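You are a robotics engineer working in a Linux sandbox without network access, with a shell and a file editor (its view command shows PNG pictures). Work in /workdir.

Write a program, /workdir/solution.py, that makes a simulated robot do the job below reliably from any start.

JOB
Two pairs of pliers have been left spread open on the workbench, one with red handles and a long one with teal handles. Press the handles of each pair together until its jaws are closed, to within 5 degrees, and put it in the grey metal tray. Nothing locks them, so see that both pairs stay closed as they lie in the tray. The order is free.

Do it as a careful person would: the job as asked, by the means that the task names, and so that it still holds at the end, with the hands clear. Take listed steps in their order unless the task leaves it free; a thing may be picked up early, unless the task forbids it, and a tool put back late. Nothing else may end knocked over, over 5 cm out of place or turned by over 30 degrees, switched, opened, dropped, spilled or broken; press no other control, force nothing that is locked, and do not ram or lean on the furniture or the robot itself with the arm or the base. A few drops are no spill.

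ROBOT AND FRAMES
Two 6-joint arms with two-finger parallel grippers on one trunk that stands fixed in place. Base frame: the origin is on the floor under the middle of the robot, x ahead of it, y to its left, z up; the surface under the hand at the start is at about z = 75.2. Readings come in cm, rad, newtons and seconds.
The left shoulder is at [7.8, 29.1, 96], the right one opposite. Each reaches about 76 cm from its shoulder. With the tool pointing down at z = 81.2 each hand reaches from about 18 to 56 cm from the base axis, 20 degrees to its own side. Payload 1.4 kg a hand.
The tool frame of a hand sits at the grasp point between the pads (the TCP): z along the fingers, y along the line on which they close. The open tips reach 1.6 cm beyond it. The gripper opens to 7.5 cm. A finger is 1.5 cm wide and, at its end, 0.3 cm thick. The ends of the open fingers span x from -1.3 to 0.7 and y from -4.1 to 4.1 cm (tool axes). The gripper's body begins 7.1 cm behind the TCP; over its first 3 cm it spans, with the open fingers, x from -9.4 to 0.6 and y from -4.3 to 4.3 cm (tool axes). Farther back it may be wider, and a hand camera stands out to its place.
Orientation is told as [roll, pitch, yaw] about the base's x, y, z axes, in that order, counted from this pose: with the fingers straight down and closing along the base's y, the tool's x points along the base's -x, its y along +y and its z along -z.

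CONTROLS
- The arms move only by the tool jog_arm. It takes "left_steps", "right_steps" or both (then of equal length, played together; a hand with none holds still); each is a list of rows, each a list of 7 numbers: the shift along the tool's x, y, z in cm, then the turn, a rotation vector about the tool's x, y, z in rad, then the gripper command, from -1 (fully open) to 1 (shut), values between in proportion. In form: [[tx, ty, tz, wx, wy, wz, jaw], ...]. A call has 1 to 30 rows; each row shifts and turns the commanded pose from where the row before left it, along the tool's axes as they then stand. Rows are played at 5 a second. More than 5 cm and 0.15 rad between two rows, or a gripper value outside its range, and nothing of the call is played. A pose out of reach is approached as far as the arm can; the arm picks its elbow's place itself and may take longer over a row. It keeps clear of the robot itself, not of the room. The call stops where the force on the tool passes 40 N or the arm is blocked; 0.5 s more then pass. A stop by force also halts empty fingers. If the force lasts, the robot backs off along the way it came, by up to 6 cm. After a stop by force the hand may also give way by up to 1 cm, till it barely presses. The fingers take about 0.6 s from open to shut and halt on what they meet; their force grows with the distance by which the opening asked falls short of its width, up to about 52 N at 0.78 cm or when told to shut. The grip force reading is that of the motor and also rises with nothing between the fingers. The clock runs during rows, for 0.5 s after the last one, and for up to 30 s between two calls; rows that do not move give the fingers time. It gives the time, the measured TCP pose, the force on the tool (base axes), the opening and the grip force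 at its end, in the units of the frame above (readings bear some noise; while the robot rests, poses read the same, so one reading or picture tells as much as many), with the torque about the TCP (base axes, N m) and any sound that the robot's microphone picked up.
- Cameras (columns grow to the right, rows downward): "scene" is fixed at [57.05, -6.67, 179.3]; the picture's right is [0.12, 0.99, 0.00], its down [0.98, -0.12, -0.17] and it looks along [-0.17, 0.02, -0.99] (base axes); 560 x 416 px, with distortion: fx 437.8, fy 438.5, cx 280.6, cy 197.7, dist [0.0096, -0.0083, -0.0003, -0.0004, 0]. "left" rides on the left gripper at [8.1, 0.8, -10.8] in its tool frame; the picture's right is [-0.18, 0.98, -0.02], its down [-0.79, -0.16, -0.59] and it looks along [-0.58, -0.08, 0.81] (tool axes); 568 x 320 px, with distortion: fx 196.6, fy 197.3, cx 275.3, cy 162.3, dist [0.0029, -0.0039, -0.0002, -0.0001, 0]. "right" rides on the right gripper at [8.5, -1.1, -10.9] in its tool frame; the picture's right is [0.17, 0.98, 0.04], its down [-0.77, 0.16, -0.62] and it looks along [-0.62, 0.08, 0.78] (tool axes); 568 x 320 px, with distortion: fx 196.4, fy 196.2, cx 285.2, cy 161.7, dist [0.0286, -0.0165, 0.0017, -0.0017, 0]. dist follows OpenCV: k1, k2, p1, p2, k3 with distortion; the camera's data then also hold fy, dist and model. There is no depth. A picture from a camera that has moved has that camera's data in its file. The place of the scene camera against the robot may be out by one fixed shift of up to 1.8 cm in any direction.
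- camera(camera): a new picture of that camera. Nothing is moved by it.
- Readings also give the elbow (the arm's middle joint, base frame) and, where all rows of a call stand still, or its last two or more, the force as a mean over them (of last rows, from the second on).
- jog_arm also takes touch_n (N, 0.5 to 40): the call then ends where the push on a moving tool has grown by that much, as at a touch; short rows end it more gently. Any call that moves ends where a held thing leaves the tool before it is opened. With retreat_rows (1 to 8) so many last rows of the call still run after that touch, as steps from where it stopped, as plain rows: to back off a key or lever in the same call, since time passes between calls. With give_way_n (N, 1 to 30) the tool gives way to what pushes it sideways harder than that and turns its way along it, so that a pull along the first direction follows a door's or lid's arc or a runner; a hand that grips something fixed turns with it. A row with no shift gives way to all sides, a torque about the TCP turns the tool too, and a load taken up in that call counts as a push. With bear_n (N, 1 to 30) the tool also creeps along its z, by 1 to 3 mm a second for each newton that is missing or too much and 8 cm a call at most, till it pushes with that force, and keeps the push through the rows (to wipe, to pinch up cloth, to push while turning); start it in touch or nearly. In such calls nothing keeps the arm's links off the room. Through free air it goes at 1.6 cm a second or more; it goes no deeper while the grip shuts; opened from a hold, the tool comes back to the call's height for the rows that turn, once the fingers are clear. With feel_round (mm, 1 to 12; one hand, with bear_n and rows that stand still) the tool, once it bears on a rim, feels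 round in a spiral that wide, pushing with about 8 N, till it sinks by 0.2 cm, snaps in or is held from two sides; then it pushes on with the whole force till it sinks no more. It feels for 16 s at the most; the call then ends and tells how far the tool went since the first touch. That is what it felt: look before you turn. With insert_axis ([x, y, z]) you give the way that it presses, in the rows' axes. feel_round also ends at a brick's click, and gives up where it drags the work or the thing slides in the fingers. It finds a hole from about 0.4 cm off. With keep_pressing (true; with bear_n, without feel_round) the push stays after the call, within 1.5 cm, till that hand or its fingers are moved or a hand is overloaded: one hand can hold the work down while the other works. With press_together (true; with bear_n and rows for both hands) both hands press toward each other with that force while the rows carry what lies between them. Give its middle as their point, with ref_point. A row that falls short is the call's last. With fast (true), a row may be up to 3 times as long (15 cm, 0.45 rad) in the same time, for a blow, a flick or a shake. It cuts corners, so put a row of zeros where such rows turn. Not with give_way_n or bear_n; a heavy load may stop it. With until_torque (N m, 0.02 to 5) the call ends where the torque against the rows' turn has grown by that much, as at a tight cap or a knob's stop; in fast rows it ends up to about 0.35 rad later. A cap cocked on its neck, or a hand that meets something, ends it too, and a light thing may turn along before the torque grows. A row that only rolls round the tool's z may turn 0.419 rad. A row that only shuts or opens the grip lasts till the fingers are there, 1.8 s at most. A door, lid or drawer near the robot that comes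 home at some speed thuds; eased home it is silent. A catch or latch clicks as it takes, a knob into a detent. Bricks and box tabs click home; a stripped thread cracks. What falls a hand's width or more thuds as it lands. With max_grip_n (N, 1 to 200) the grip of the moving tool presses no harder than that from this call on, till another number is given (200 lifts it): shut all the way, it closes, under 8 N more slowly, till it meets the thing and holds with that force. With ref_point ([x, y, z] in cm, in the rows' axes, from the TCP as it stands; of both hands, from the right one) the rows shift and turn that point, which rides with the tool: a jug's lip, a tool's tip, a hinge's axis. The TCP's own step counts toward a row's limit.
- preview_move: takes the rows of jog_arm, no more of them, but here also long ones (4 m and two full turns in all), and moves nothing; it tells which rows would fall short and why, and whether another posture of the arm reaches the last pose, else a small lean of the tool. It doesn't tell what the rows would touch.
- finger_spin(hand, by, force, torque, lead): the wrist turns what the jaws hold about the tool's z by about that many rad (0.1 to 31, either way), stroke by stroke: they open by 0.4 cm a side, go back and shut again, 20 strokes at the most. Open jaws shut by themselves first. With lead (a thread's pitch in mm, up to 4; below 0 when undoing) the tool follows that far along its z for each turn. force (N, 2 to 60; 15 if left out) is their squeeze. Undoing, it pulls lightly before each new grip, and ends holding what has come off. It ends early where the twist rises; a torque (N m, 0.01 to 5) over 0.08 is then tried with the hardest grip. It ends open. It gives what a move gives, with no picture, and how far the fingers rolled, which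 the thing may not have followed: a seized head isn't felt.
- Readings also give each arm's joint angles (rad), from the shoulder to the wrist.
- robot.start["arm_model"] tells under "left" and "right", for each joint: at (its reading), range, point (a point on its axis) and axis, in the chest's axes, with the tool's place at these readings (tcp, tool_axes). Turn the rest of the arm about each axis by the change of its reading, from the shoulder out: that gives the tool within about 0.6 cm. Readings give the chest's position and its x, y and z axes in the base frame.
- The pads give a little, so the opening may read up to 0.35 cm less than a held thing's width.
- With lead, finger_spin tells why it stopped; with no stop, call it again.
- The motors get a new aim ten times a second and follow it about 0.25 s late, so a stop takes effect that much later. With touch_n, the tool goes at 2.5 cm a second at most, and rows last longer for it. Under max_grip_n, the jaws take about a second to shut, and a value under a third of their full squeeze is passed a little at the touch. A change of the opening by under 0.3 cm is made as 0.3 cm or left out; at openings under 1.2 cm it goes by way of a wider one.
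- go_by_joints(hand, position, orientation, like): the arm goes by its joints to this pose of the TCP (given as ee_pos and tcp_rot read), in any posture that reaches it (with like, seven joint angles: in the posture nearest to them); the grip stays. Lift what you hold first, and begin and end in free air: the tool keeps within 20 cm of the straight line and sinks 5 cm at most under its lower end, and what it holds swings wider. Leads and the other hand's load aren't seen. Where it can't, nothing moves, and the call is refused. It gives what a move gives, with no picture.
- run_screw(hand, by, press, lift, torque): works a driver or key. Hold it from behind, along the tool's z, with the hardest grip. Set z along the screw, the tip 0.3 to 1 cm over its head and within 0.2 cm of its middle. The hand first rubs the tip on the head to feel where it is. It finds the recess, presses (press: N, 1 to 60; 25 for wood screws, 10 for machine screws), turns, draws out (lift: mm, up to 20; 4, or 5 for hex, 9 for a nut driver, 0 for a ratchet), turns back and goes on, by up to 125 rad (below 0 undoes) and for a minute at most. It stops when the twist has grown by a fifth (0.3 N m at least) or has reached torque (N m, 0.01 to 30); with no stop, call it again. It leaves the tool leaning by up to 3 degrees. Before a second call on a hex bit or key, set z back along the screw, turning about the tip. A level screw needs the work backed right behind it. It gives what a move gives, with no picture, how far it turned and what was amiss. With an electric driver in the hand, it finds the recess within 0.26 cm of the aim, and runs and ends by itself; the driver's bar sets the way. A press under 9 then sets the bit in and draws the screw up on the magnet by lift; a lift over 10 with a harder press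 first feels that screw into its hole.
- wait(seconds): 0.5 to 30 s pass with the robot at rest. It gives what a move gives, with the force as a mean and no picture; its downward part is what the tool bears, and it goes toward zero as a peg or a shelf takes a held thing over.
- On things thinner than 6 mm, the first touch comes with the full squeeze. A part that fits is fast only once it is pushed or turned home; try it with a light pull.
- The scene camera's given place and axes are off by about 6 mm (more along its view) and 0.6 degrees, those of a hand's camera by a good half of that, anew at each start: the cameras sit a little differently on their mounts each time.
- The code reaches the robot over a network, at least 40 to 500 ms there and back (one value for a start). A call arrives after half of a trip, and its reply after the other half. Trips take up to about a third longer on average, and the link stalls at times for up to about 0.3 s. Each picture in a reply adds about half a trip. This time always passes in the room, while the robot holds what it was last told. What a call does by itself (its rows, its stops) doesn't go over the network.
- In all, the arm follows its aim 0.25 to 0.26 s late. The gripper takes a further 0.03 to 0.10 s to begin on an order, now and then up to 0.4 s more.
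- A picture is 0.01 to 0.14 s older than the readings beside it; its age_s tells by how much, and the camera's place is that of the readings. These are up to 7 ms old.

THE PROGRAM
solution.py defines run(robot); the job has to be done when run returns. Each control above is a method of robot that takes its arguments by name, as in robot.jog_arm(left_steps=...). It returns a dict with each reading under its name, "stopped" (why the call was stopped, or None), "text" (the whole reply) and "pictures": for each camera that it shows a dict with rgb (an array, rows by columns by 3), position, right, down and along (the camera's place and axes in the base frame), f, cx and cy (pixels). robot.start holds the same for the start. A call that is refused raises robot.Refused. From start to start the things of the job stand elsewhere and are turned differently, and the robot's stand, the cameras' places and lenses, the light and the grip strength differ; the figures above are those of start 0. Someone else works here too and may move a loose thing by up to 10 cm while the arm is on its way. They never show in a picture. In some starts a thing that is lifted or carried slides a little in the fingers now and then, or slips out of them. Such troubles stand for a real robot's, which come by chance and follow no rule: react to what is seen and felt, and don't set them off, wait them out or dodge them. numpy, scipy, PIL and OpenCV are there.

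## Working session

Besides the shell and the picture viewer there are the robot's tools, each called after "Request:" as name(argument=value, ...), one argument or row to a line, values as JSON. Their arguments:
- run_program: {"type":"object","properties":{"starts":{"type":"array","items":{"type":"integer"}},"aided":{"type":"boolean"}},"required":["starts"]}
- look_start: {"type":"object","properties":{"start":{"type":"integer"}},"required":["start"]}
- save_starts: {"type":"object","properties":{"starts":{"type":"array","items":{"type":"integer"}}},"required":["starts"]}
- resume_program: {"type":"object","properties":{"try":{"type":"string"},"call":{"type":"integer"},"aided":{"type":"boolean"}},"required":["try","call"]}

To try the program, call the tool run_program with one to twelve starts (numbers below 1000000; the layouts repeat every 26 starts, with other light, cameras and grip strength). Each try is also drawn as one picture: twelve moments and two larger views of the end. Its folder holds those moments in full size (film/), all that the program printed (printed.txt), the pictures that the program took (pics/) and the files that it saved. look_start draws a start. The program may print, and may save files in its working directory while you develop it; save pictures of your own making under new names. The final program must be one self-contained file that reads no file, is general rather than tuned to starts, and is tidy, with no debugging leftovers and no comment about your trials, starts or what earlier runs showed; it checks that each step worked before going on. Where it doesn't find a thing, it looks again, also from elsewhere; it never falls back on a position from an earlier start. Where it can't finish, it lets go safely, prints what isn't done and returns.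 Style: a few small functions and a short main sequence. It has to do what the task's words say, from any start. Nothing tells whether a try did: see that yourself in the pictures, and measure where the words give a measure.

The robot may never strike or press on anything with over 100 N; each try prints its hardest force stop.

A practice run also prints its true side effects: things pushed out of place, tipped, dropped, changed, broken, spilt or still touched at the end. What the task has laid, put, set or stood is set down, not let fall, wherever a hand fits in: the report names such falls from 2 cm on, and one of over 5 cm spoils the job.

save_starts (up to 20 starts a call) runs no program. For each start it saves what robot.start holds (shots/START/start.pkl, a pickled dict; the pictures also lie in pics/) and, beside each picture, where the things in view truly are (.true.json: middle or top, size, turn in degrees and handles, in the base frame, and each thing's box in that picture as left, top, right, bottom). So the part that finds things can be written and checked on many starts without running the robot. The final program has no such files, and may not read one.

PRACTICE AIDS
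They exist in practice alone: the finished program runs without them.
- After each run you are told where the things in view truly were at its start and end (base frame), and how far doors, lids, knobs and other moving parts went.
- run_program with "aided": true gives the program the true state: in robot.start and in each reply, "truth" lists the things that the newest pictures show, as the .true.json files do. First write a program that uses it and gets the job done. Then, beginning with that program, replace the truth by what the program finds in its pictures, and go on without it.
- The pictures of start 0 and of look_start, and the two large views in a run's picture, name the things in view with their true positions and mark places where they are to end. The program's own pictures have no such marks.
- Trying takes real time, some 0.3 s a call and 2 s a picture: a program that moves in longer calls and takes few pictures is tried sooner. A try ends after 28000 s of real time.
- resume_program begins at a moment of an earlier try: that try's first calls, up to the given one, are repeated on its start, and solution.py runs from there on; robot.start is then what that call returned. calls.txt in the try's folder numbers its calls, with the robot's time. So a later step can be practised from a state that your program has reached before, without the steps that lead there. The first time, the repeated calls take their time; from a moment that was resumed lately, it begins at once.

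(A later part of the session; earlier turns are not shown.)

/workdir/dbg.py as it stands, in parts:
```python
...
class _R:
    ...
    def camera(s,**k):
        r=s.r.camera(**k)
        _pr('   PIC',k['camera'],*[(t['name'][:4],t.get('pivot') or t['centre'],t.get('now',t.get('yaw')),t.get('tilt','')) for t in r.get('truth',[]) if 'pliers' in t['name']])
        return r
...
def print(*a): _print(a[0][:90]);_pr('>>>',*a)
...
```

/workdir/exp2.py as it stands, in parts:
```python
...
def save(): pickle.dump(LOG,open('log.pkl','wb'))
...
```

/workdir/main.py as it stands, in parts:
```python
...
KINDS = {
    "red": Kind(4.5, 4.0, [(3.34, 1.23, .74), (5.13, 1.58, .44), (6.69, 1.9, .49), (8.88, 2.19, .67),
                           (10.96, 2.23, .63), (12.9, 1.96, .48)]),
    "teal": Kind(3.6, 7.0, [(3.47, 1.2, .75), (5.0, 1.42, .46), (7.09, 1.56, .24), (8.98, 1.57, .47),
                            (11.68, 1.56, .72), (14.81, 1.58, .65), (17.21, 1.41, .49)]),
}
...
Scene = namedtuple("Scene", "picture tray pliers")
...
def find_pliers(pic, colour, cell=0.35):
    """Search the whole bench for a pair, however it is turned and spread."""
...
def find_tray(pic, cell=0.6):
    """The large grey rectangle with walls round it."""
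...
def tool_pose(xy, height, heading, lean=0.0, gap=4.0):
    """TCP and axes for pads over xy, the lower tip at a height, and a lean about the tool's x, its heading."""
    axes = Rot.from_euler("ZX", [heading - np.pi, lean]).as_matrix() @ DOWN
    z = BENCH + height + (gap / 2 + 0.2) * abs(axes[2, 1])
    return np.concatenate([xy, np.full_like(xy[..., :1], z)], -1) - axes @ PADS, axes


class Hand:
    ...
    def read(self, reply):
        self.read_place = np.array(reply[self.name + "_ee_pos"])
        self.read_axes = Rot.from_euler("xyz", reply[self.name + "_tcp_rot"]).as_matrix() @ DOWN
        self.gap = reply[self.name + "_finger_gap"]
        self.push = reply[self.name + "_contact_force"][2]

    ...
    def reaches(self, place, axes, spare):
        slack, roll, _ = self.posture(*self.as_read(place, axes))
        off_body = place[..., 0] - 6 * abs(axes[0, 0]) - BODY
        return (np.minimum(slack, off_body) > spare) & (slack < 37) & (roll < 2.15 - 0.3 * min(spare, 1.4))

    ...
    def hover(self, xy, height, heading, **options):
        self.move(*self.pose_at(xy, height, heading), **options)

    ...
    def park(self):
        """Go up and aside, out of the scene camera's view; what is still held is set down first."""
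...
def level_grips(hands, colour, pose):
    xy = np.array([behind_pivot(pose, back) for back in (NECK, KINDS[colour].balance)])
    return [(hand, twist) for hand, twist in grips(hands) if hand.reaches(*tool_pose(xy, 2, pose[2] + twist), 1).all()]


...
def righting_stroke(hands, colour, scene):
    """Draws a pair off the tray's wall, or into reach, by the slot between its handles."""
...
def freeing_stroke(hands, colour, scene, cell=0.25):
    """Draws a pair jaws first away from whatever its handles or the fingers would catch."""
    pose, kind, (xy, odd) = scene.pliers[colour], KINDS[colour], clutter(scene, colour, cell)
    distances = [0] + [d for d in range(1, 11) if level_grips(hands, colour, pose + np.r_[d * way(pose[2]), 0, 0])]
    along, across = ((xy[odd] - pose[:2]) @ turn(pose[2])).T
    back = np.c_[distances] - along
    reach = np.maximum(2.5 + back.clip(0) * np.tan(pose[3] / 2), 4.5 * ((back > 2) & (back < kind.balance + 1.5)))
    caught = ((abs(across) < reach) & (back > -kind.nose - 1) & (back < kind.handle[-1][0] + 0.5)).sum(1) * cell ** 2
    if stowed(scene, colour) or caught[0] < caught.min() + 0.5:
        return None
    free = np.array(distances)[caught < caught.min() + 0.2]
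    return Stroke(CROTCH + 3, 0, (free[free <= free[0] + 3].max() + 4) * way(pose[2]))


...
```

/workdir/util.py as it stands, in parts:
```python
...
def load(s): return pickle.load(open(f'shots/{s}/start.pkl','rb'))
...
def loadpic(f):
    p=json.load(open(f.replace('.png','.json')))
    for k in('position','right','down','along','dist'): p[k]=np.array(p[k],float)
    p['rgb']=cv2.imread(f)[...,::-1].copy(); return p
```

```bash
cd /workdir && cat > t9.py <<'EOF'
import pickle,numpy as np,util,sys,main,glob,re,os
from main import *
import types
src=open('main.py').read().replace("kind.handle[-1][0] + 0.5)).sum(1)","kind.handle[-1][0] + 1.5)).sum(1)")
m2=types.ModuleType('m2'); exec(src,m2.__dict__)
def mk(name):
    h=Hand.__new__(Hand); h.name=name;h.side=1 if name=='left' else -1;h.root=np.array([6.,30.*h.side,96.]);h.error=np.zeros(6);h.gap=7.5;return h
hands=mk('right'),mk('left')
files={int(re.search(r'start(\d+)',f)[1]):f for f in sorted(glob.glob('runs/*/pics/00[345]_scene.png'))}
if os.path.exists('cache3.pkl'): C=pickle.load(open('cache3.pkl','rb'))
else:
    C={}
    for s,f in files.items():
        pic=util.loadpic(f);C[s]=f,find_tray(pic),{c:find_pliers(pic,c) for c in KINDS}
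    pickle.dump(C,open('cache3.pkl','wb'))
for s in sorted(C,key=lambda s:(s%26,s)):
    f,t,pl=C[s];pic=util.loadpic(f)
    sc=Scene(pic,t.thing,{k:p.thing for k,p in pl.items()})
    L=lambda st:'-' if st is None else '%d'%round(np.linalg.norm(st.shift)-4)
    print(s%26,s,f.split('/')[1],'%.2f %.2f %.2f'%(t.quality,pl['red'].quality,pl['teal'].quality),' '.join(c[0]+L(freeing_stroke(hands,c,sc))+'/'+L(m2.freeing_stroke(hands,c,sc)) for c in KINDS))
EOF
time python3 t9.py
```

```text
0 0 010_start0 1.07 0.75 0.92 r-/- t8/9
1 1 020_start1 0.99 0.91 0.93 r-/- t4/7
1 27 020_start27 1.09 0.88 0.95 r-/- t-/7
1 1041 019_start1041 1.04 0.79 0.89 r-/- t4/7
2 2 009_start2 0.95 0.92 0.94 r-/- t-/-
2 28 005_start28 0.97 0.93 0.92 r-/- t-/-
2 54 020_start54 1.03 0.95 0.95 r-/- t-/-
3 3 008_start3 1.02 0.86 0.94 r-/- t-/5
3 29 005_start29 0.85 0.79 0.94 r-/- t-/5
4 30 020_start30 0.77 0.91 0.96 r-/- t4/6
4 1044 017_start1044 0.91 0.94 0.93 r-/4 t4/6
5 31 005_start31 1.17 0.79 0.92 r-/- t-/-
5 1045 017_start1045 0.95 0.91 0.94 r-/- t-/-
6 32 005_start32 0.92 0.87 0.95 r-/- t4/5
6 1046 019_start1046 0.77 0.82 0.96 r-/- t4/5
7 33 005_start33 0.89 0.89 0.95 r-/- t-/-
7 1047 017_start1047 1.07 0.67 0.94 r-/- t-/-
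8 8 009_start8 1.03 0.81 0.95 r-/- t-/-
9 9 010_start9 0.81 0.77 0.95 r-/- t7/8
10 10 009_start10 0.93 0.91 0.93 r-/- t5/6
10 36 011_start36 1.05 0.93 0.94 r-/- t5/6
11 37 011_start37 1.18 0.80 0.94 r-/- t5/6
12 38 019_start38 0.93 0.74 0.92 r-/- t7/8
12 1052 017_start1052 0.95 0.84 0.92 r-/- t7/8
13 39 005_start39 0.97 0.90 0.95 r-/- t-/-
13 1053 017_start1053 1.07 0.82 0.95 r-/- t-/-
14 14 009_start14 1.11 0.70 0.95 r-/- t-/3
16 16 018_start16 0.96 0.88 0.93 r-/- t7/7
16 42 020_start42 1.04 0.93 0.96 r-/- t7/7
17 17 010_start17 1.02 0.93 0.95 r-/- t7/8
18 18 008_start18 0.99 0.92 0.95 r-/- t7/8
19 19 008_start19 0.89 0.92 0.95 r-/- t7/8
19 45 019_start45 0.86 0.77 0.96 r-/- t7/8
21 47 020_start47 0.92 0.89 0.93 r-/- t-/-
22 22 016_start22 1.06 0.88 0.94 r-/- t10/10
23 1063 017_start1063 1.01 0.93 0.94 r-/- t4/5
25 25 004_start25 1.16 0.92 0.92 r-/- t-/6
real	5m48.791s
user	5m39.476s
sys	0m9.736s
```

```bash
cd /workdir && sed -i 's/(back < kind.handle\[-1\]\[0\] + 0.5)).sum(1)/(back < kind.handle[-1][0] + 1)).sum(1)/' main.py && grep -n "kind.handle\[-1\]\[0\] + 1" main.py && awk 'length>120' main.py; python3 -m pyflakes main.py 2>/dev/null; python3 - <<'EOF'
import ast,re
s=open('/workdir/main.py').read();t=ast.parse(s)
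names=[n.name for n in ast.walk(t) if isinstance(n,(ast.FunctionDef,ast.ClassDef))]+[x.id for n in t.body if isinstance(n,ast.Assign) for x in n.targets]+[a.asname or a.name for n in t.body if isinstance(n,(ast.Import,ast.ImportFrom)) for a in n.names]
print([n for n in names if len(re.findall(r'\b'+n+r'\b',s))<2])
EOF
cp main.py solution.py; wc -l solution.py
```

```text
660:    caught = ((abs(across) < reach) & (back > -kind.nose - 1) & (back < kind.handle[-1][0] + 1)).sum(1) * cell ** 2
['run', '__init__']
822 solution.py
```

Request:
run_program(
  starts=[2002,2003,2004,2005,2006,2007,2008,2009,2010,2011,2012,2013],
)

```text
start 2002: the program ran to its end; ended at 196 s after 115 calls; force stops 0; side effects: none; picture: runs/021_start2002/film.png
truly, at the start (base frame, cm): combination pliers handle middle [38.8, 14.6, 75.9], turned to 32.0 degrees (shut 0.0, open 32.0); combination pliers middle [34.8, 13.1, 75.9], turned 92.0 degrees; copper scrap tray top [65.0, -7.4, 75.4], turned 88.0 degrees; long pliers handle middle [37.3, -10.5, 75.9], turned to 32.0 degrees (shut 0.0, open 32.0); long pliers middle [32.9, -12.7, 75.9], turned 92.0 degrees; long screwdriver middle [43.7, -31.9, 76.1], turned 108.0 degrees; tied copper hank middle [22.3, -43.7, 76.3], turned 43.0 degrees; copper scrap tray middle [65.0, -7.4, 77.9], turned 88.0 degrees; bent washer's raised half middle [51.7, 28.8, 75.4], turned to 0.0 degrees (shut 0.0, open 30.0); bent washer middle [51.5, 30.1, 75.4], turned 98.0 degrees
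truly, at the end (base frame, cm): combination pliers handle middle [67.9, -14.0, 76.2], turned to -0.0 degrees (shut 0.0, open 32.0); combination pliers middle [66.1, -14.0, 76.2], turned 87.0 degrees; copper scrap tray top [65.0, -7.4, 75.4], turned 88.0 degrees; long pliers handle middle [61.7, -10.5, 76.2], turned to 0.0 degrees (shut 0.0, open 32.0); long pliers middle [60.5, -11.1, 76.2], turned 89.0 degrees; tied copper hank middle [22.3, -43.7, 76.3], turned 43.0 degrees; steel hammer middle [45.4, 44.7, 76.6], turned 139.0 degrees; long screwdriver middle [43.7, -31.9, 76.1], turned 108.0 degrees; bearing housing middle [47.8, 71.6, 79.0], turned 77.0 degrees
truly, parts that move: combination pliers handle turns from 0 (shut) to 32 (open) degrees: 32 at the start, -0 to 32 on the way, -0 at the end; long pliers handle turns from 0 (shut) to 32 (open) degrees: 32 at the start, -0 to 32 on the way, 0 at the end; bent washer's raised half turns from 0 (shut) to 30 (open) degrees: 0 at the start, 0 to 0 on the way, 0 at the end; scrap scale tare button slides from 0 (shut) to 2 (open) mm: -0 at the start, -0 to -0 on the way, -0 at the end
Both pairs of pliers lie closed in the tray.

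start 2003: the program ran to its end; ended at 273 s after 137 calls; force stops 0; side effects: none; picture: runs/021_start2003/film.png
truly, at the start (base frame, cm): combination pliers handle middle [35.6, 16.8, 76.2], turned to 32.0 degrees (shut 0.0, open 32.0); combination pliers middle [31.7, 15.0, 76.2], turned 98.0 degrees; copper scrap tray top [61.4, -5.8, 75.7], turned 81.0 degrees; long pliers handle middle [35.7, -10.1, 76.2], turned to 32.0 degrees (shut 0.0, open 32.0); long pliers middle [31.2, -12.3, 76.2], turned 91.0 degrees; bent washer's raised half middle [52.6, 28.3, 75.7], turned to 0.0 degrees (shut 0.0, open 30.0); bent washer middle [52.6, 29.6, 75.7], turned 91.0 degrees; steel hammer middle [40.3, 37.0, 76.8], turned 34.0 degrees; tied copper hank middle [63.0, 25.2, 76.6], turned 55.0 degrees; tied copper hank middle [22.8, -40.9, 76.6], turned 58.0 degrees; copper scrap tray middle [61.4, -5.8, 78.2], turned 81.0 degrees; long screwdriver middle [41.4, -32.3, 76.5], turned 83.0 degrees
truly, at the end (base frame, cm): combination pliers handle middle [28.6, 10.6, 76.2], turned to 32.0 degrees (shut 0.0, open 32.0); combination pliers middle [25.7, 7.5, 76.2], turned 118.0 degrees; copper scrap tray top [61.4, -5.8, 75.7], turned 81.0 degrees; long pliers handle middle [63.5, -8.2, 76.5], turned to -0.0 degrees (shut 0.0, open 32.0); long pliers middle [62.3, -8.9, 76.5], turned 90.0 degrees; tied copper hank middle [22.8, -40.9, 76.6], turned 58.0 degrees; long screwdriver middle [41.4, -32.3, 76.5], turned 83.0 degrees; steel hammer middle [40.3, 37.0, 76.8], turned 34.0 degrees; scrap scale tare button middle [52.2, -45.7, 77.4], slid to -0.0 (shut 0.0, open 0.2)
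truly, parts that move: combination pliers handle turns from 0 (shut) to 32 (open) degrees: 32 at the start, 32 to 32 on the way, 32 at the end; long pliers handle turns from 0 (shut) to 32 (open) degrees: 32 at the start, -0 to 32 on the way, -0 at the end; bent washer's raised half turns from 0 (shut) to 30 (open) degrees: 0 at the start, 0 to 0 on the way, 0 at the end; scrap scale tare button slides from 0 (shut) to 2 (open) mm: -0 at the start, -0 to -0 on the way, -0 at the end
Looking again: the red pliers are no longer where they were.
Looking again: neither hand can bring the red pliers to the tray.
Looking again: neither hand can bring the red pliers to the tray.
Looking again: neither hand can bring the red pliers to the tray.
Looking again: neither hand can bring the red pliers to the tray.
Looking again: neither hand can bring the red pliers to the tray.
Looking again: neither hand can bring the red pliers to the tray.
Looking again: neither hand can bring the red pliers to the tray.
Looking again: neither hand can bring the red pliers to the tray.
Looking again: neither hand can bring the red pliers to the tray.
Looking again: neither hand can bring the red pliers to the tray.
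Not done: the red pliers do not lie closed in the tray.

start 2004: the program ran to its end; ended at 138 s after 73 calls; force stops 0; side effects: none; picture: runs/021_start2004/film.png
truly, at the start (base frame, cm): combination pliers handle middle [36.3, 9.2, 74.8], turned to 32.0 degrees (shut 0.0, open 32.0); combination pliers middle [32.3, 7.7, 74.8], turned 92.0 degrees; copper scrap tray top [64.3, -9.3, 74.3], turned 97.0 degrees; long pliers handle middle [38.0, -15.5, 74.8], turned to 32.0 degrees (shut 0.0, open 32.0); long pliers middle [34.3, -18.9, 74.8], turned 107.0 degrees; bent washer's raised half middle [47.1, 23.9, 74.3], turned to 0.0 degrees (shut 0.0, open 30.0); bent washer middle [47.2, 25.3, 74.3], turned 89.0 degrees; tied copper hank middle [55.8, 20.1, 75.1], turned 89.0 degrees; steel hammer middle [38.0, 29.0, 75.4], turned 98.0 degrees; tied copper hank middle [24.2, -43.8, 75.1], turned 124.0 degrees; long screwdriver middle [49.6, -33.8, 75.1], turned 94.0 degrees; copper scrap tray middle [64.3, -9.3, 76.8], turned 97.0 degrees
truly, at the end (base frame, cm): combination pliers handle middle [67.8, -14.5, 75.1], turned to -0.0 degrees (shut 0.0, open 32.0); combination pliers middle [66.1, -15.2, 75.1], turned 109.0 degrees; copper scrap tray top [64.3, -9.3, 74.3], turned 97.0 degrees; long pliers handle middle [59.8, -14.1, 75.1], turned to -0.0 degrees (shut 0.0, open 32.0); long pliers middle [58.8, -15.1, 75.1], turned 107.0 degrees; tied copper hank middle [24.2, -43.8, 75.1], turned 124.0 degrees; steel hammer middle [38.0, 29.0, 75.4], turned 98.0 degrees; bearing housing middle [41.1, 67.8, 77.9], turned 134.0 degrees; long screwdriver middle [49.6, -33.8, 75.1], turned 94.0 degrees
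truly, parts that move: combination pliers handle turns from 0 (shut) to 32 (open) degrees: 32 at the start, -0 to 32 on the way, -0 at the end; long pliers handle turns from 0 (shut) to 32 (open) degrees: 32 at the start, -0 to 32 on the way, -0 at the end; bent washer's raised half turns from 0 (shut) to 30 (open) degrees: 0 at the start, 0 to 0 on the way, 0 at the end; scrap scale tare button slides from 0 (shut) to 2 (open) mm: -0 at the start, -0 to -0 on the way, -0 at the end
Both pairs of pliers lie closed in the tray.

start 2005: the program ran to its end; ended at 154 s after 95 calls; force stops 0; side effects: none; picture: runs/021_start2005/film.png
truly, at the start (base frame, cm): combination pliers handle middle [36.3, 25.2, 75.8], turned to 32.0 degrees (shut 0.0, open 32.0); combination pliers middle [33.1, 22.3, 75.8], turned 114.0 degrees; copper scrap tray top [64.9, 3.3, 75.4], turned 95.0 degrees; long pliers handle middle [38.4, -3.5, 75.8], turned to 32.0 degrees (shut 0.0, open 32.0); long pliers middle [34.3, -6.2, 75.8], turned 99.0 degrees; bent washer's raised half middle [46.8, 34.9, 75.3], turned to 0.0 degrees (shut 0.0, open 30.0); bent washer middle [46.8, 36.2, 75.3], turned 91.0 degrees; steel hammer middle [36.3, 42.5, 76.6], turned 103.0 degrees; tied copper hank middle [63.8, 32.6, 76.3], turned 144.0 degrees; tied copper hank middle [32.4, -36.2, 76.3], turned 84.0 degrees; copper scrap tray middle [64.9, 3.3, 78.1], turned 95.0 degrees; long screwdriver middle [47.7, -26.9, 76.1], turned 91.0 degrees
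truly, at the end (base frame, cm): combination pliers handle middle [66.7, 9.3, 76.1], turned to -0.0 degrees (shut 0.0, open 32.0); combination pliers middle [64.9, 9.3, 76.1], turned 86.0 degrees; copper scrap tray top [64.9, 3.3, 75.4], turned 95.0 degrees; long pliers handle middle [59.7, 9.7, 76.1], turned to 0.1 degrees (shut 0.0, open 32.0); long pliers middle [58.4, 9.2, 76.1], turned 86.0 degrees; steel hammer middle [36.3, 42.5, 76.6], turned 103.0 degrees; tied copper hank middle [32.4, -36.2, 76.3], turned 84.0 degrees; bent washer middle [46.8, 36.2, 75.3], turned 91.0 degrees; bent washer's raised half middle [46.8, 34.9, 75.3], turned to 0.0 degrees (shut 0.0, open 30.0); long screwdriver middle [47.7, -26.9, 76.1], turned 91.0 degrees
truly, parts that move: combination pliers handle turns from 0 (shut) to 32 (open) degrees: 32 at the start, -0 to 32 on the way, -0 at the end; long pliers handle turns from 0 (shut) to 32 (open) degrees: 32 at the start, -0 to 32 on the way, 0.1 at the end; bent washer's raised half turns from 0 (shut) to 30 (open) degrees: 0 at the start, 0 to 0 on the way, 0 at the end
Both pairs of pliers lie closed in the tray.

start 2006: the program ran to its end; ended at 235 s after 121 calls; force stops 0; side effects: none; picture: runs/021_start2006/film.png
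truly, at the start (base frame, cm): combination pliers handle middle [41.0, 11.0, 75.7], turned to 32.0 degrees (shut 0.0, open 32.0); combination pliers middle [37.6, 8.4, 75.7], turned 109.0 degrees; copper scrap tray top [65.3, -9.6, 75.2], turned 91.0 degrees; long pliers handle middle [40.1, -15.9, 75.7], turned to 32.0 degrees (shut 0.0, open 32.0); long pliers middle [35.9, -18.6, 75.7], turned 98.0 degrees; tied copper hank middle [32.0, -42.3, 76.1], turned 81.0 degrees; steel hammer middle [50.2, 38.4, 76.4], turned 49.0 degrees; bent washer middle [55.1, 31.8, 75.2], turned 96.0 degrees; bent washer's raised half middle [55.3, 30.4, 75.2], turned to 0.0 degrees (shut 0.0, open 30.0); long screwdriver middle [50.0, -39.8, 76.0], turned 95.0 degrees; copper scrap tray middle [65.3, -9.6, 77.7], turned 91.0 degrees; bearing housing middle [53.4, 70.0, 78.5], turned 67.0 degrees
truly, at the end (base frame, cm): combination pliers handle middle [66.3, -13.5, 76.0], turned to -0.0 degrees (shut 0.0, open 32.0); combination pliers middle [64.5, -13.7, 76.0], turned 91.0 degrees; copper scrap tray top [65.3, -9.6, 75.2], turned 91.0 degrees; long pliers handle middle [58.9, -10.7, 76.0], turned to 0.0 degrees (shut 0.0, open 32.0); long pliers middle [57.7, -11.4, 76.0], turned 92.0 degrees; tied copper hank middle [32.0, -42.3, 76.1], turned 81.0 degrees; long screwdriver middle [50.0, -39.8, 76.0], turned 95.0 degrees; steel hammer middle [50.2, 38.4, 76.4], turned 49.0 degrees
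truly, parts that move: combination pliers handle turns from 0 (shut) to 32 (open) degrees: 32 at the start, 0 to 32 on the way, -0 at the end; long pliers handle turns from 0 (shut) to 32 (open) degrees: 32 at the start, 0 to 32 on the way, 0 at the end; bent washer's raised half turns from 0 (shut) to 30 (open) degrees: 0 at the start, 0 to 0 on the way, 0 at the end; scrap scale tare button slides from 0 (shut) to 2 (open) mm: -0 at the start, -0 to -0 on the way, -0 at the end
Looking again: the red pliers are no longer where they were.
Both pairs of pliers lie closed in the tray.

start 2007: the program ran to its end; ended at 200 s after 102 calls; force stops 0; side effects: none; picture: runs/021_start2007/film.png
truly, at the start (base frame, cm): 
truly, at the end (base frame, cm): 
truly, parts that move: combination pliers handle turns from 0 (shut) to 32 (open) degrees: 0 at the start, 0 to 0 on the way, -0 at the end; long pliers handle turns from 0 (shut) to 32 (open) degrees: 32 at the start, -0 to 32 on the way, -0 at the end; bent washer's raised half turns from 0 (shut) to 30 (open) degrees: 0 at the start, 0 to 0 on the way, 0 at the end; scrap scale tare button slides from 0 (shut) to 2 (open) mm: -0 at the start, -0 to -0 on the way, -0 at the end
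Both pairs of pliers lie closed in the tray.

start 2008: the program ran to its end; ended at 204 s after 118 calls; force stops 0; side effects: pliers long was dropped, not set down; long pliers was let fall 13 cm into its place; picture: runs/021_start2008/film.png
truly, at the start (base frame, cm): 
truly, at the end (base frame, cm): 
truly, parts that move: combination pliers handle turns from 0 (shut) to 32 (open) degrees: 0 at the start, 0 to 0 on the way, -0 at the end; long pliers handle turns from 0 (shut) to 32 (open) degrees: 32 at the start, -0 to 32 on the way, -0 at the end; bent washer's raised half turns from 0 (shut) to 30 (open) degrees: 0 at the start, 0 to 0 on the way, 0 at the end; scrap scale tare button slides from 0 (shut) to 2 (open) mm: -0 at the start, -0 to -0 on the way, -0 at the end
Looking again: stopped in row 3 (right hand): the held thing left the tool; the commanded pose is now the measured one.
Both pairs of pliers lie closed in the tray.

start 2009: the program ran to its end; ended at 147 s after 79 calls; force stops 0; side effects: none; picture: runs/021_start2009/film.png
truly, at the start (base frame, cm): 
truly, at the end (base frame, cm): combination pliers handle middle [68.0, -0.8, 75.1], turned to 0.0 degrees (shut 0.0, open 32.0); combination pliers middle [66.2, -0.8, 75.1], turned 87.0 degrees; copper scrap tray top [65.3, -5.0, 74.3], turned 96.0 degrees; long pliers handle middle [60.5, -7.7, 75.1], turned to -0.0 degrees (shut 0.0, open 32.0); long pliers middle [59.3, -8.5, 75.1], turned 95.0 degrees; tied copper hank middle [24.0, -38.1, 75.2], turned 59.0 degrees; long screwdriver middle [48.4, -29.9, 75.0], turned 87.0 degrees
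truly, parts that move: combination pliers handle turns from 0 (shut) to 32 (open) degrees: 32 at the start, 0 to 32 on the way, 0 at the end; long pliers handle turns from 0 (shut) to 32 (open) degrees: 32 at the start, -0 to 32 on the way, -0 at the end; scrap scale tare button slides from 0 (shut) to 2 (open) mm: -0 at the start, -0 to -0 on the way, -0 at the end
Both pairs of pliers lie closed in the tray.

start 2010: the program ran to its end; ended at 205 s after 106 calls; force stops 0; side effects: none; picture: runs/021_start2010/film.png
truly, at the start (base frame, cm): combination pliers handle middle [45.0, 12.0, 76.1], turned to 32.0 degrees (shut 0.0, open 32.0); combination pliers middle [40.8, 11.8, 76.1], turned 75.0 degrees; copper scrap tray top [69.0, -11.5, 75.6], turned 91.0 degrees; long pliers handle middle [41.0, -14.3, 76.1], turned to 32.0 degrees (shut 0.0, open 32.0); long pliers middle [36.2, -15.6, 76.1], turned 79.0 degrees; tied copper hank middle [24.3, -41.2, 76.6], turned 69.0 degrees; steel hammer middle [45.4, 36.3, 76.9], turned 48.0 degrees; long screwdriver middle [48.4, -38.0, 76.3], turned 83.0 degrees; bent washer middle [55.5, 33.7, 75.6], turned 82.0 degrees; bent washer's raised half middle [55.3, 32.3, 75.6], turned to 0.0 degrees (shut 0.0, open 30.0); bearing housing middle [52.3, 68.0, 78.8], turned 109.0 degrees; copper scrap tray middle [69.0, -11.5, 78.1], turned 91.0 degrees; scrap scale tare button middle [60.1, -47.8, 77.3], slid to -0.0 (shut 0.0, open 0.2)
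truly, at the end (base frame, cm): combination pliers handle middle [74.2, -15.6, 76.4], turned to 0.0 degrees (shut 0.0, open 32.0); combination pliers middle [72.4, -15.7, 76.4], turned 89.0 degrees; copper scrap tray top [69.0, -11.5, 75.6], turned 91.0 degrees; long pliers handle middle [68.2, -15.0, 76.4], turned to 0.1 degrees (shut 0.0, open 32.0); long pliers middle [66.9, -15.6, 76.4], turned 91.0 degrees; tied copper hank middle [24.3, -41.2, 76.6], turned 69.0 degrees; long screwdriver middle [48.4, -38.0, 76.3], turned 83.0 degrees; steel hammer middle [45.4, 36.3, 76.9], turned 48.0 degrees; bearing housing middle [52.3, 68.0, 78.8], turned 109.0 degrees
truly, parts that move: combination pliers handle turns from 0 (shut) to 32 (open) degrees: 32 at the start, -0 to 32 on the way, 0 at the end; long pliers handle turns from 0 (shut) to 32 (open) degrees: 32 at the start, -0 to 32 on the way, 0.1 at the end; bent washer's raised half turns from 0 (shut) to 30 (open) degrees: 0 at the start, 0 to 0 on the way, 0 at the end; scrap scale tare button slides from 0 (shut) to 2 (open) mm: -0 at the start, -0 to -0 on the way, -0 at the end
Both pairs of pliers lie closed in the tray.

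start 2011: the program ran to its end; ended at 217 s after 117 calls; force stops 0; side effects: none; picture: runs/021_start2011/film.png
truly, at the start (base frame, cm): combination pliers handle middle [36.1, 12.9, 75.0], turned to 32.0 degrees (shut 0.0, open 32.0); combination pliers middle [32.3, 11.1, 75.0], turned 97.0 degrees; copper scrap tray top [63.9, -7.2, 74.6], turned 93.0 degrees; long pliers handle middle [36.6, -12.1, 75.0], turned to 32.0 degrees (shut 0.0, open 32.0); long pliers middle [32.8, -15.3, 75.0], turned 105.0 degrees; bent washer's raised half middle [48.1, 33.4, 74.5], turned to 0.0 degrees (shut 0.0, open 30.0); tied copper hank middle [28.1, -37.3, 75.5], turned 77.0 degrees; bent washer middle [48.8, 34.6, 74.5], turned 58.0 degrees; tied copper hank middle [62.9, 23.6, 75.5], turned 131.0 degrees; steel hammer middle [42.7, 40.5, 75.8], turned 83.0 degrees
truly, at the end (base frame, cm): combination pliers handle middle [65.3, -10.8, 75.3], turned to 0.0 degrees (shut 0.0, open 32.0); combination pliers middle [63.6, -10.9, 75.3], turned 91.0 degrees; copper scrap tray top [63.9, -7.2, 74.6], turned 93.0 degrees; long pliers handle middle [57.8, -9.8, 75.3], turned to -0.0 degrees (shut 0.0, open 32.0); long pliers middle [56.7, -10.5, 75.3], turned 93.0 degrees; tied copper hank middle [28.1, -37.3, 75.5], turned 77.0 degrees; steel hammer middle [42.7, 40.5, 75.8], turned 83.0 degrees; long screwdriver middle [44.2, -33.7, 75.3], turned 105.0 degrees; bearing housing middle [41.1, 72.1, 78.1], turned 57.0 degrees; bent washer's raised half middle [48.1, 33.4, 74.5], turned to 0.0 degrees (shut 0.0, open 30.0); bent washer middle [48.8, 34.6, 74.5], turned 58.0 degrees
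truly, parts that move: combination pliers handle turns from 0 (shut) to 32 (open) degrees: 32 at the start, -0 to 32 on the way, 0 at the end; long pliers handle turns from 0 (shut) to 32 (open) degrees: 32 at the start, -0 to 32 on the way, -0 at the end; bent washer's raised half turns from 0 (shut) to 30 (open) degrees: 0 at the start, 0 to 0 on the way, 0 at the end; scrap scale tare button slides from 0 (shut) to 2 (open) mm: -0 at the start, -0 to -0 on the way, -0 at the end
Both pairs of pliers lie closed in the tray.

start 2012: the program ran to its end; ended at 193 s after 122 calls; force stops 0; side effects: none; picture: runs/021_start2012/film.png
truly, at the start (base frame, cm): combination pliers handle middle [47.9, 6.4, 75.2], turned to 32.0 degrees (shut 0.0, open 32.0); combination pliers middle [43.7, 5.7, 75.2], turned 81.0 degrees; copper scrap tray top [70.3, -19.9, 74.7], turned 85.0 degrees; long pliers handle middle [42.9, -19.2, 75.2], turned to 32.0 degrees (shut 0.0, open 32.0); long pliers middle [38.7, -21.9, 75.2], turned 98.0 degrees; tied copper hank middle [34.0, -49.2, 75.5], turned 97.0 degrees; steel hammer middle [54.4, 31.5, 75.9], turned 29.0 degrees; bearing housing middle [60.2, 59.0, 78.3], turned 51.0 degrees; long screwdriver middle [48.5, -43.8, 75.5], turned 90.0 degrees
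truly, at the end (base frame, cm): combination pliers handle middle [73.1, -21.0, 75.5], turned to 0.0 degrees (shut 0.0, open 32.0); combination pliers middle [71.3, -21.0, 75.5], turned 85.0 degrees; copper scrap tray top [70.3, -19.9, 74.7], turned 85.0 degrees; long pliers handle middle [67.0, -19.3, 75.5], turned to -0.0 degrees (shut 0.0, open 32.0); long pliers middle [65.7, -19.8, 75.5], turned 85.0 degrees; tied copper hank middle [34.0, -49.2, 75.5], turned 97.0 degrees; long screwdriver middle [48.5, -43.8, 75.5], turned 90.0 degrees
truly, parts that move: combination pliers handle turns from 0 (shut) to 32 (open) degrees: 32 at the start, -0 to 32 on the way, 0 at the end; long pliers handle turns from 0 (shut) to 32 (open) degrees: 32 at the start, -0 to 32 on the way, -0 at the end; bent washer's raised half turns from 0 (shut) to 30 (open) degrees: 0 at the start, 0 to 0 on the way, 0 at the end; scrap scale tare button slides from 0 (shut) to 2 (open) mm: -0 at the start, -0 to -0 on the way, -0 at the end
Both pairs of pliers lie closed in the tray.

start 2013: the program ran to its end; ended at 214 s after 115 calls; force stops 0; side effects: none; picture: runs/021_start2013/film.png
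truly, at the start (base frame, cm): combination pliers handle middle [37.3, 16.7, 76.0], turned to 32.0 degrees (shut 0.0, open 32.0); combination pliers middle [33.3, 15.2, 76.0], turned 93.0 degrees; copper scrap tray top [62.1, -5.5, 75.5], turned 83.0 degrees; long pliers handle middle [35.3, -9.2, 76.0], turned to 32.0 degrees (shut 0.0, open 32.0); long pliers middle [31.0, -11.6, 76.0], turned 94.0 degrees; bent washer's raised half middle [51.6, 27.7, 75.5], turned to 0.0 degrees (shut 0.0, open 30.0); bent washer middle [52.5, 28.7, 75.5], turned 45.0 degrees; tied copper hank middle [59.7, 21.2, 76.3], turned -76.0 degrees; tied copper hank middle [17.1, -38.7, 76.3], turned 47.0 degrees; long screwdriver middle [39.6, -32.9, 76.2], turned 97.0 degrees; copper scrap tray middle [62.1, -5.5, 77.9], turned 83.0 degrees; steel hammer middle [44.2, 42.4, 76.8], turned 70.0 degrees
truly, at the end (base frame, cm): combination pliers handle middle [63.5, -11.2, 76.3], turned to -0.0 degrees (shut 0.0, open 32.0); combination pliers middle [61.8, -11.3, 76.3], turned 90.0 degrees; copper scrap tray top [62.1, -5.5, 75.5], turned 83.0 degrees; long pliers handle middle [56.6, -8.4, 76.3], turned to -0.0 degrees (shut 0.0, open 32.0); long pliers middle [55.3, -8.9, 76.3], turned 83.0 degrees; tied copper hank middle [17.1, -38.7, 76.3], turned 47.0 degrees; long screwdriver middle [39.6, -32.9, 76.2], turned 97.0 degrees; steel hammer middle [44.2, 42.4, 76.8], turned 70.0 degrees; bearing housing middle [52.2, 67.4, 79.2], turned 107.0 degrees
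truly, parts that move: combination pliers handle turns from 0 (shut) to 32 (open) degrees: 32 at the start, -0 to 32 on the way, -0 at the end; long pliers handle turns from 0 (shut) to 32 (open) degrees: 32 at the start, -0 to 32 on the way, -0 at the end; bent washer's raised half turns from 0 (shut) to 30 (open) degrees: 0 at the start, 0 to 0 on the way, 0 at the end
Both pairs of pliers lie closed in the tray.
```

View /workdir/runs/021_start2008/film.png

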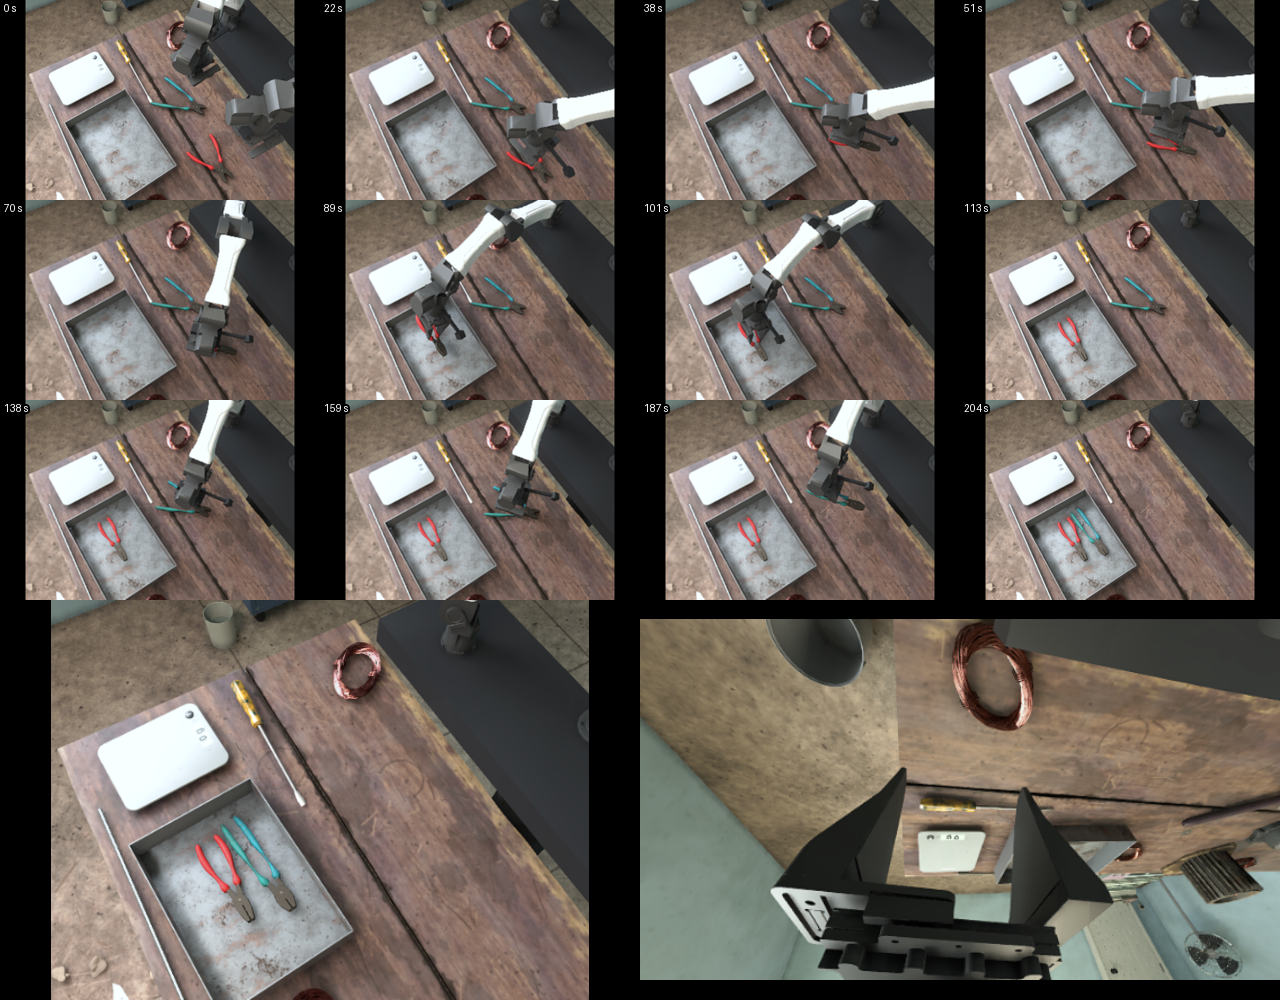

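```bash
cd /workdir && tail -22 runs/021_start2008/calls.txt | tr '\n' ';'; ls runs/021_start2008/pics | grep png | tr '\n' ' '; ls runs/021_start2003/pics | grep png | tr '\n' ' '; cat main.py dbg.py > solution.py
```

```text
97 172.6 s jog_arm;98 172.7 s camera;99 174.0 s jog_arm;100 174.9 s jog_arm;101 176.6 s jog_arm;102 177.7 s jog_arm;103 182.0 s jog_arm;104 182.1 s camera;105 183.8 s jog_arm;106 185.6 s jog_arm;107 186.7 s jog_arm;108 189.3 s jog_arm;109 189.5 s camera;110 191.0 s jog_arm;111 192.7 s jog_arm;112 194.4 s jog_arm;113 195.6 s jog_arm;114 196.9 s jog_arm;115 198.8 s jog_arm;116 199.8 s jog_arm;117 203.3 s jog_arm;118 203.5 s camera;000_left.png 000_right.png 000_scene.png 004_scene.png 007_left.png 009_left.png 015_left.png 022_left.png 024_scene.png 036_scene.png 039_right.png 041_right.png 047_right.png 055_right.png 079_scene.png 083_right.png 085_right.png 104_scene.png 106_right.png 109_right.png 115_right.png 120_right.png 127_right.png 133_right.png 143_scene.png 000_left.png 000_right.png 000_scene.png 004_scene.png 007_left.png 009_left.png 013_scene.png 017_right.png 020_right.png 037_scene.png 041_right.png 044_right.png 062_scene.png 066_right.png 069_right.png 085_scene.png 089_right.png 091_right.png 109_scene.png 110_scene.png 111_scene.png 113_right.png 116_right.png 124_right.png 129_right.png 136_right.png 142_right.png 155_scene.png 156_scene.png 157_scene.png 158_scene.png 159_scene.png 160_scene.png 161_scene.png 162_scene.png 163_scene.png 
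```

Request:
run_program(
  starts=[2008],
  aided=true,
)

```text
start 2008: the program ran to its end; ended at 176 s after 96 calls; force stops 0; side effects: none; picture: runs/022_start2008/film.png
truly, at the start (base frame, cm): 
truly, at the end (base frame, cm): 
truly, parts that move: combination pliers handle turns from 0 (shut) to 32 (open) degrees: 0 at the start, 0 to 0 on the way, -0 at the end; long pliers handle turns from 0 (shut) to 32 (open) degrees: 32 at the start, -0 to 32 on the way, 0 at the end; bent washer's raised half turns from 0 (shut) to 30 (open) degrees: 0 at the start, 0 to 0 on the way, 0 at the end; scrap scale tare button slides from 0 (shut) to 2 (open) mm: -0 at the start, -0 to -0 on the way, -0 at the end
Looking again: the teal pliers are no longer where they were.
Both pairs of pliers lie closed in the tray.
```

```bash
cd /workdir && cat > solution.py <<'EOF'
def run(robot):
    s=robot.start
    print({k:s[k] for k in s if k.startswith('right') and 'joint' not in k and 'elbow' not in k or k in('t','stopped')})
    robot.camera(camera='right');robot.camera(camera='scene')
EOF
```

```text
(no output)
```

Request:
resume_program(
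  try="021_start2008",
  call=114,
)

```text
start 2008: the program ran to its end; ended at 197 s after 2 calls; force stops 0; side effects: pliers long is still touched; picture: runs/023_start2008/film.png
truly, at the start (base frame, cm): 
truly, at the end (base frame, cm): combination pliers handle middle [68.6, -12.5, 76.5], turned to -0.0 degrees (shut 0.0, open 32.0); combination pliers middle [66.8, -12.6, 76.5], turned 91.0 degrees; copper scrap tray top [66.8, -9.0, 75.7], turned 92.0 degrees; long pliers handle middle [62.5, -11.0, 76.7], turned to 0.6 degrees (shut 0.0, open 32.0); long pliers middle [61.2, -11.8, 76.6], turned 95.0 degrees; copper scrap tray middle [66.8, -9.0, 78.2], turned 92.0 degrees; long steel drift middle [82.9, -12.2, 75.9], turned 89.0 degrees; steel hammer middle [43.1, 36.1, 77.0], turned 125.0 degrees; scrap scale middle [67.1, -42.1, 76.4], turned -88.0 degrees; tied copper hank middle [67.2, 18.2, 76.5], turned 68.0 degrees; long screwdriver middle [47.6, -34.6, 76.4], turned 87.0 degrees; scrap scale tare button middle [58.7, -47.9, 77.4], slid to -0.0 (shut 0.0, open 0.2); bearing housing middle [53.2, 68.4, 79.2], turned 131.0 degrees
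truly, parts that move: combination pliers handle turns from 0 (shut) to 32 (open) degrees: 0 at the start, 0 to 0 on the way, -0 at the end; long pliers handle turns from 0 (shut) to 32 (open) degrees: 32 at the start, -0 to 32 on the way, 0.6 at the end; bent washer's raised half turns from 0 (shut) to 30 (open) degrees: 0 at the start, 0 to 0 on the way, 0 at the end; scrap scale tare button slides from 0 (shut) to 2 (open) mm: -0 at the start, -0 to -0 on the way, -0 at the end
{'stopped': 'stopped in row 3 (right hand): the held thing left the tool; the commanded pose is now the measured one', 't': 196.9, 'right_ee_pos': [61.55, -11.83, 78.63], 'right_tcp_rot': [0.209, 0.054, -1.581], 'right_contact_force': [0.0, 0.8, -0.2], 'right_moment': [0.05, 0.09, 0.01], 'right_finger_gap': 0.57, 'right_gripper_force': 56.6}
```

Request:
resume_program(
  try="021_start2008",
  call=115,
)

```text
start 2008: the program ran to its end; ended at 199 s after 2 calls; force stops 0; side effects: pliers long is still touched; picture: runs/024_start2008/film.png
truly, at the start (base frame, cm): 
truly, at the end (base frame, cm): combination pliers handle middle [68.6, -12.5, 76.5], turned to -0.0 degrees (shut 0.0, open 32.0); combination pliers middle [66.8, -12.6, 76.5], turned 91.0 degrees; copper scrap tray top [66.8, -9.0, 75.7], turned 92.0 degrees; long pliers handle middle [61.5, -11.6, 85.7], turned to -0.0 degrees (shut 0.0, open 32.0); long pliers middle [60.4, -12.4, 85.6], turned 95.0 degrees; copper scrap tray middle [66.8, -9.0, 78.2], turned 92.0 degrees; long steel drift middle [82.9, -12.2, 75.9], turned 89.0 degrees; steel hammer middle [43.1, 36.1, 77.0], turned 125.0 degrees; scrap scale middle [67.1, -42.1, 76.4], turned -88.0 degrees; tied copper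 hank middle [67.2, 18.2, 76.5], turned 68.0 degrees; long screwdriver middle [47.6, -34.6, 76.4], turned 87.0 degrees; scrap scale tare button middle [58.7, -47.9, 77.4], slid to -0.0 (shut 0.0, open 0.2); bearing housing middle [53.2, 68.4, 79.2], turned 131.0 degrees
truly, parts that move: combination pliers handle turns from 0 (shut) to 32 (open) degrees: -0 at the start, -0 to -0 on the way, -0 at the end; long pliers handle turns from 0 (shut) to 32 (open) degrees: 0.6 at the start, -0 to 0.6 on the way, -0 at the end; scrap scale tare button slides from 0 (shut) to 2 (open) mm: -0 at the start, -0 to -0 on the way, -0 at the end
{'stopped': None, 't': 198.8, 'right_ee_pos': [60.49, -12.26, 87.84], 'right_tcp_rot': [0.256, 0.002, -1.581], 'right_contact_force': [-3.5, -0.7, -6.0], 'right_moment': [0.04, -0.02, 0.02], 'right_finger_gap': 0.57, 'right_gripper_force': 56.6}
```

```bash
cd /workdir && python3 -c "
from PIL import Image
d='runs/021_start2003/pics/'
m=Image.new('RGB',(1136,1152))
for i,p in enumerate(['013_scene','037_scene','062_scene','109_scene']): m.paste(Image.open(d+p+'.png'),(568*(i%2),416*(i//2)))
for i,p in enumerate(['020_right','091_right']): m.paste(Image.open(d+p+'.png'),(568*i,832))
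m.save('m1.png')
"; cat > t10.py <<'EOF'
import util,sys,numpy as np
from main import *
np.set_printoptions(precision=2,suppress=True)
def mk(name):
    h=Hand.__new__(Hand); h.name=name;h.side=1 if name=='left' else -1;h.root=np.array([6.,30.*h.side,96.]);h.error=np.zeros(6);h.gap=7.5;return h
hands=mk('right'),mk('left')
if __name__=='__main__':
  for f in sys.argv[1:]:
    pic=util.loadpic(f);sc=Scene(pic,find_tray(pic).thing,{c:find_pliers(pic,c).thing for c in KINDS})
    p=sc.pliers['red'];print(p[:2],np.degrees(p[2:]),[(h.name,t) for h,t in level_grips(hands,'red',p)],righting_stroke(hands,'red',sc))
EOF
python3 t10.py runs/021_start2003/pics/{013,037,109}_scene.png; sed -n 8,30p runs/021_start2003/calls.txt | tr '\n' ';'
```

```text
[23.45 11.97] [133.54  32.27] [] Stroke(back=5.0, aside=0, shift=array([ 3.79, -0.12]))
[23.45 11.97] [133.55  32.31] [] Stroke(back=5.0, aside=0, shift=array([ 3.79, -0.12]))
[23.46 11.97] [133.56  32.2 ] [] Stroke(back=5.0, aside=0, shift=array([ 3.79, -0.12]))
8 26.0 s jog_arm;9 28.6 s jog_arm;10 28.8 s camera;11 37.7 s jog_arm;12 42.0 s jog_arm;13 42.1 s camera;14 44.0 s jog_arm;15 44.1 s camera;16 45.4 s jog_arm;17 47.0 s jog_arm;18 48.1 s jog_arm;19 48.9 s jog_arm;20 49.7 s jog_arm;21 50.6 s jog_arm;22 51.5 s jog_arm;23 52.3 s jog_arm;24 54.3 s jog_arm;25 55.4 s jog_arm;26 57.0 s jog_arm;27 58.4 s jog_arm;28 62.6 s jog_arm;29 62.8 s camera;30 71.6 s jog_arm;
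```

View /workdir/m1.png

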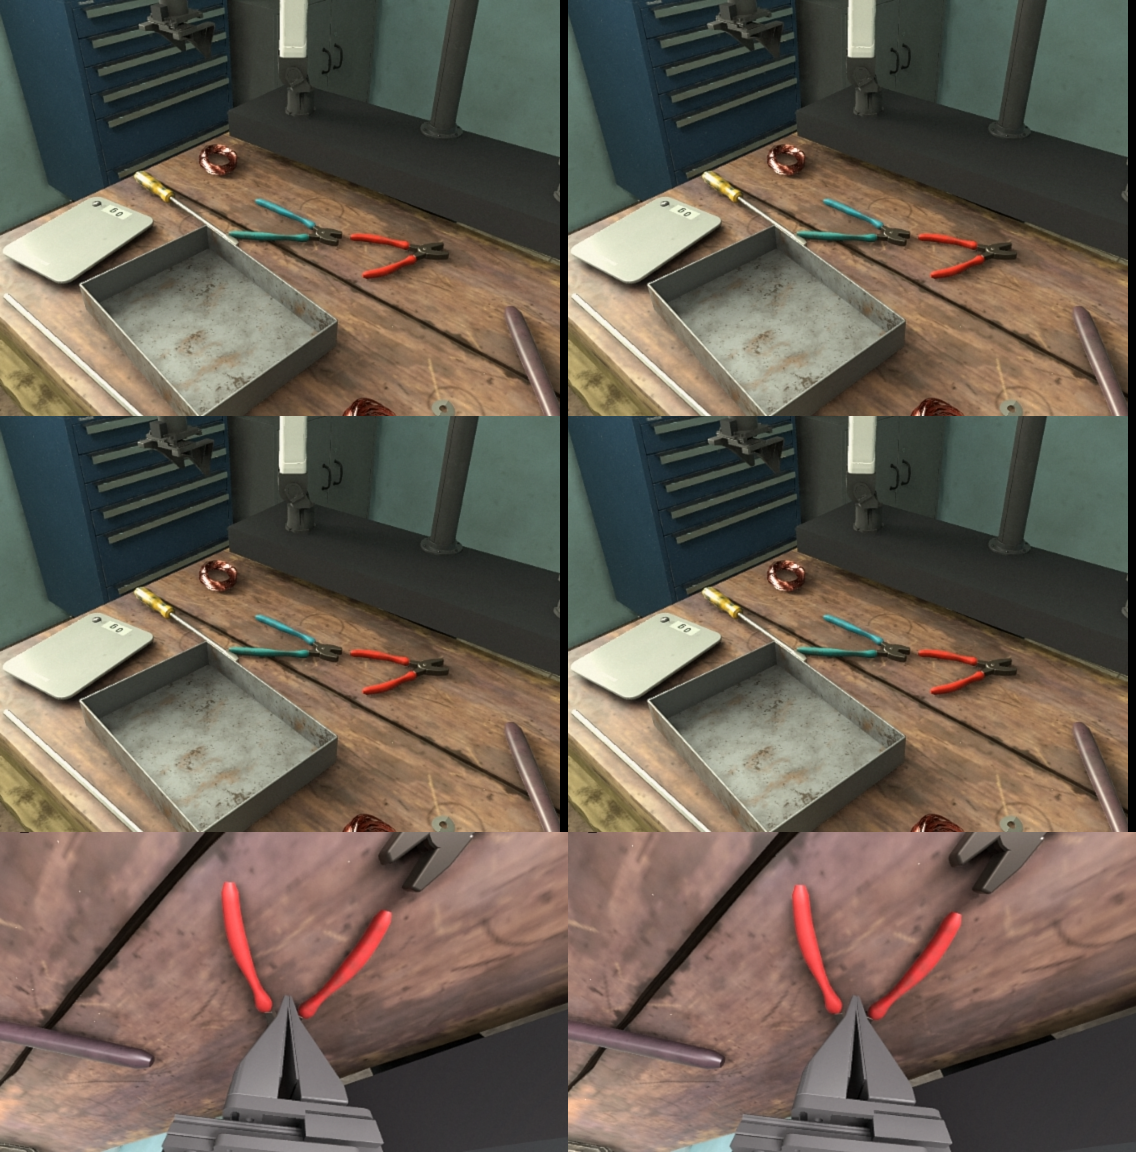

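```bash
cd /workdir && cat main.py > solution.py && cat >> solution.py <<'EOF'

def run(robot):
    hands = Hand(robot, "right"), Hand(robot, "left")
    hands[1].park()
    h=hands[0]; h.error[:]=0
    out=[]
    for y in (8,-12):
      for hd in (-135,-90,-45,0,45,90,135):
        try: h.hover(np.array([34.,y]),9,np.radians(hd))
        except Mishap as e: out.append(f'{y} {hd} X {e}');continue
        pts=[tool_pose(np.array([x,y*1.]),0.3,np.radians(hd),0,7.5) for x in np.arange(32,13.9,-1.)]
        prev=(h.read_place,h.read_axes);rows=[]
        for p,a in pts:
            rows.append([*map(float,np.r_[prev[1].T@(p-prev[0]),Rot.from_matrix(prev[1].T@a).as_rotvec()]),-1.]);prev=(p,a)
        r=robot.preview_move(right_steps=rows)
        mine=[x for x,(p,a) in zip(np.arange(32,13.9,-1.),pts) if h.reaches(p,a,0)]
        out.append(f'{y} {hd} mine {min(mine,default=None)}: '+r['text'][:330].replace('\n',' | '))
    open('dbg.txt','w').write('\n'.join(out))
EOF
```

```text
(no output)
```

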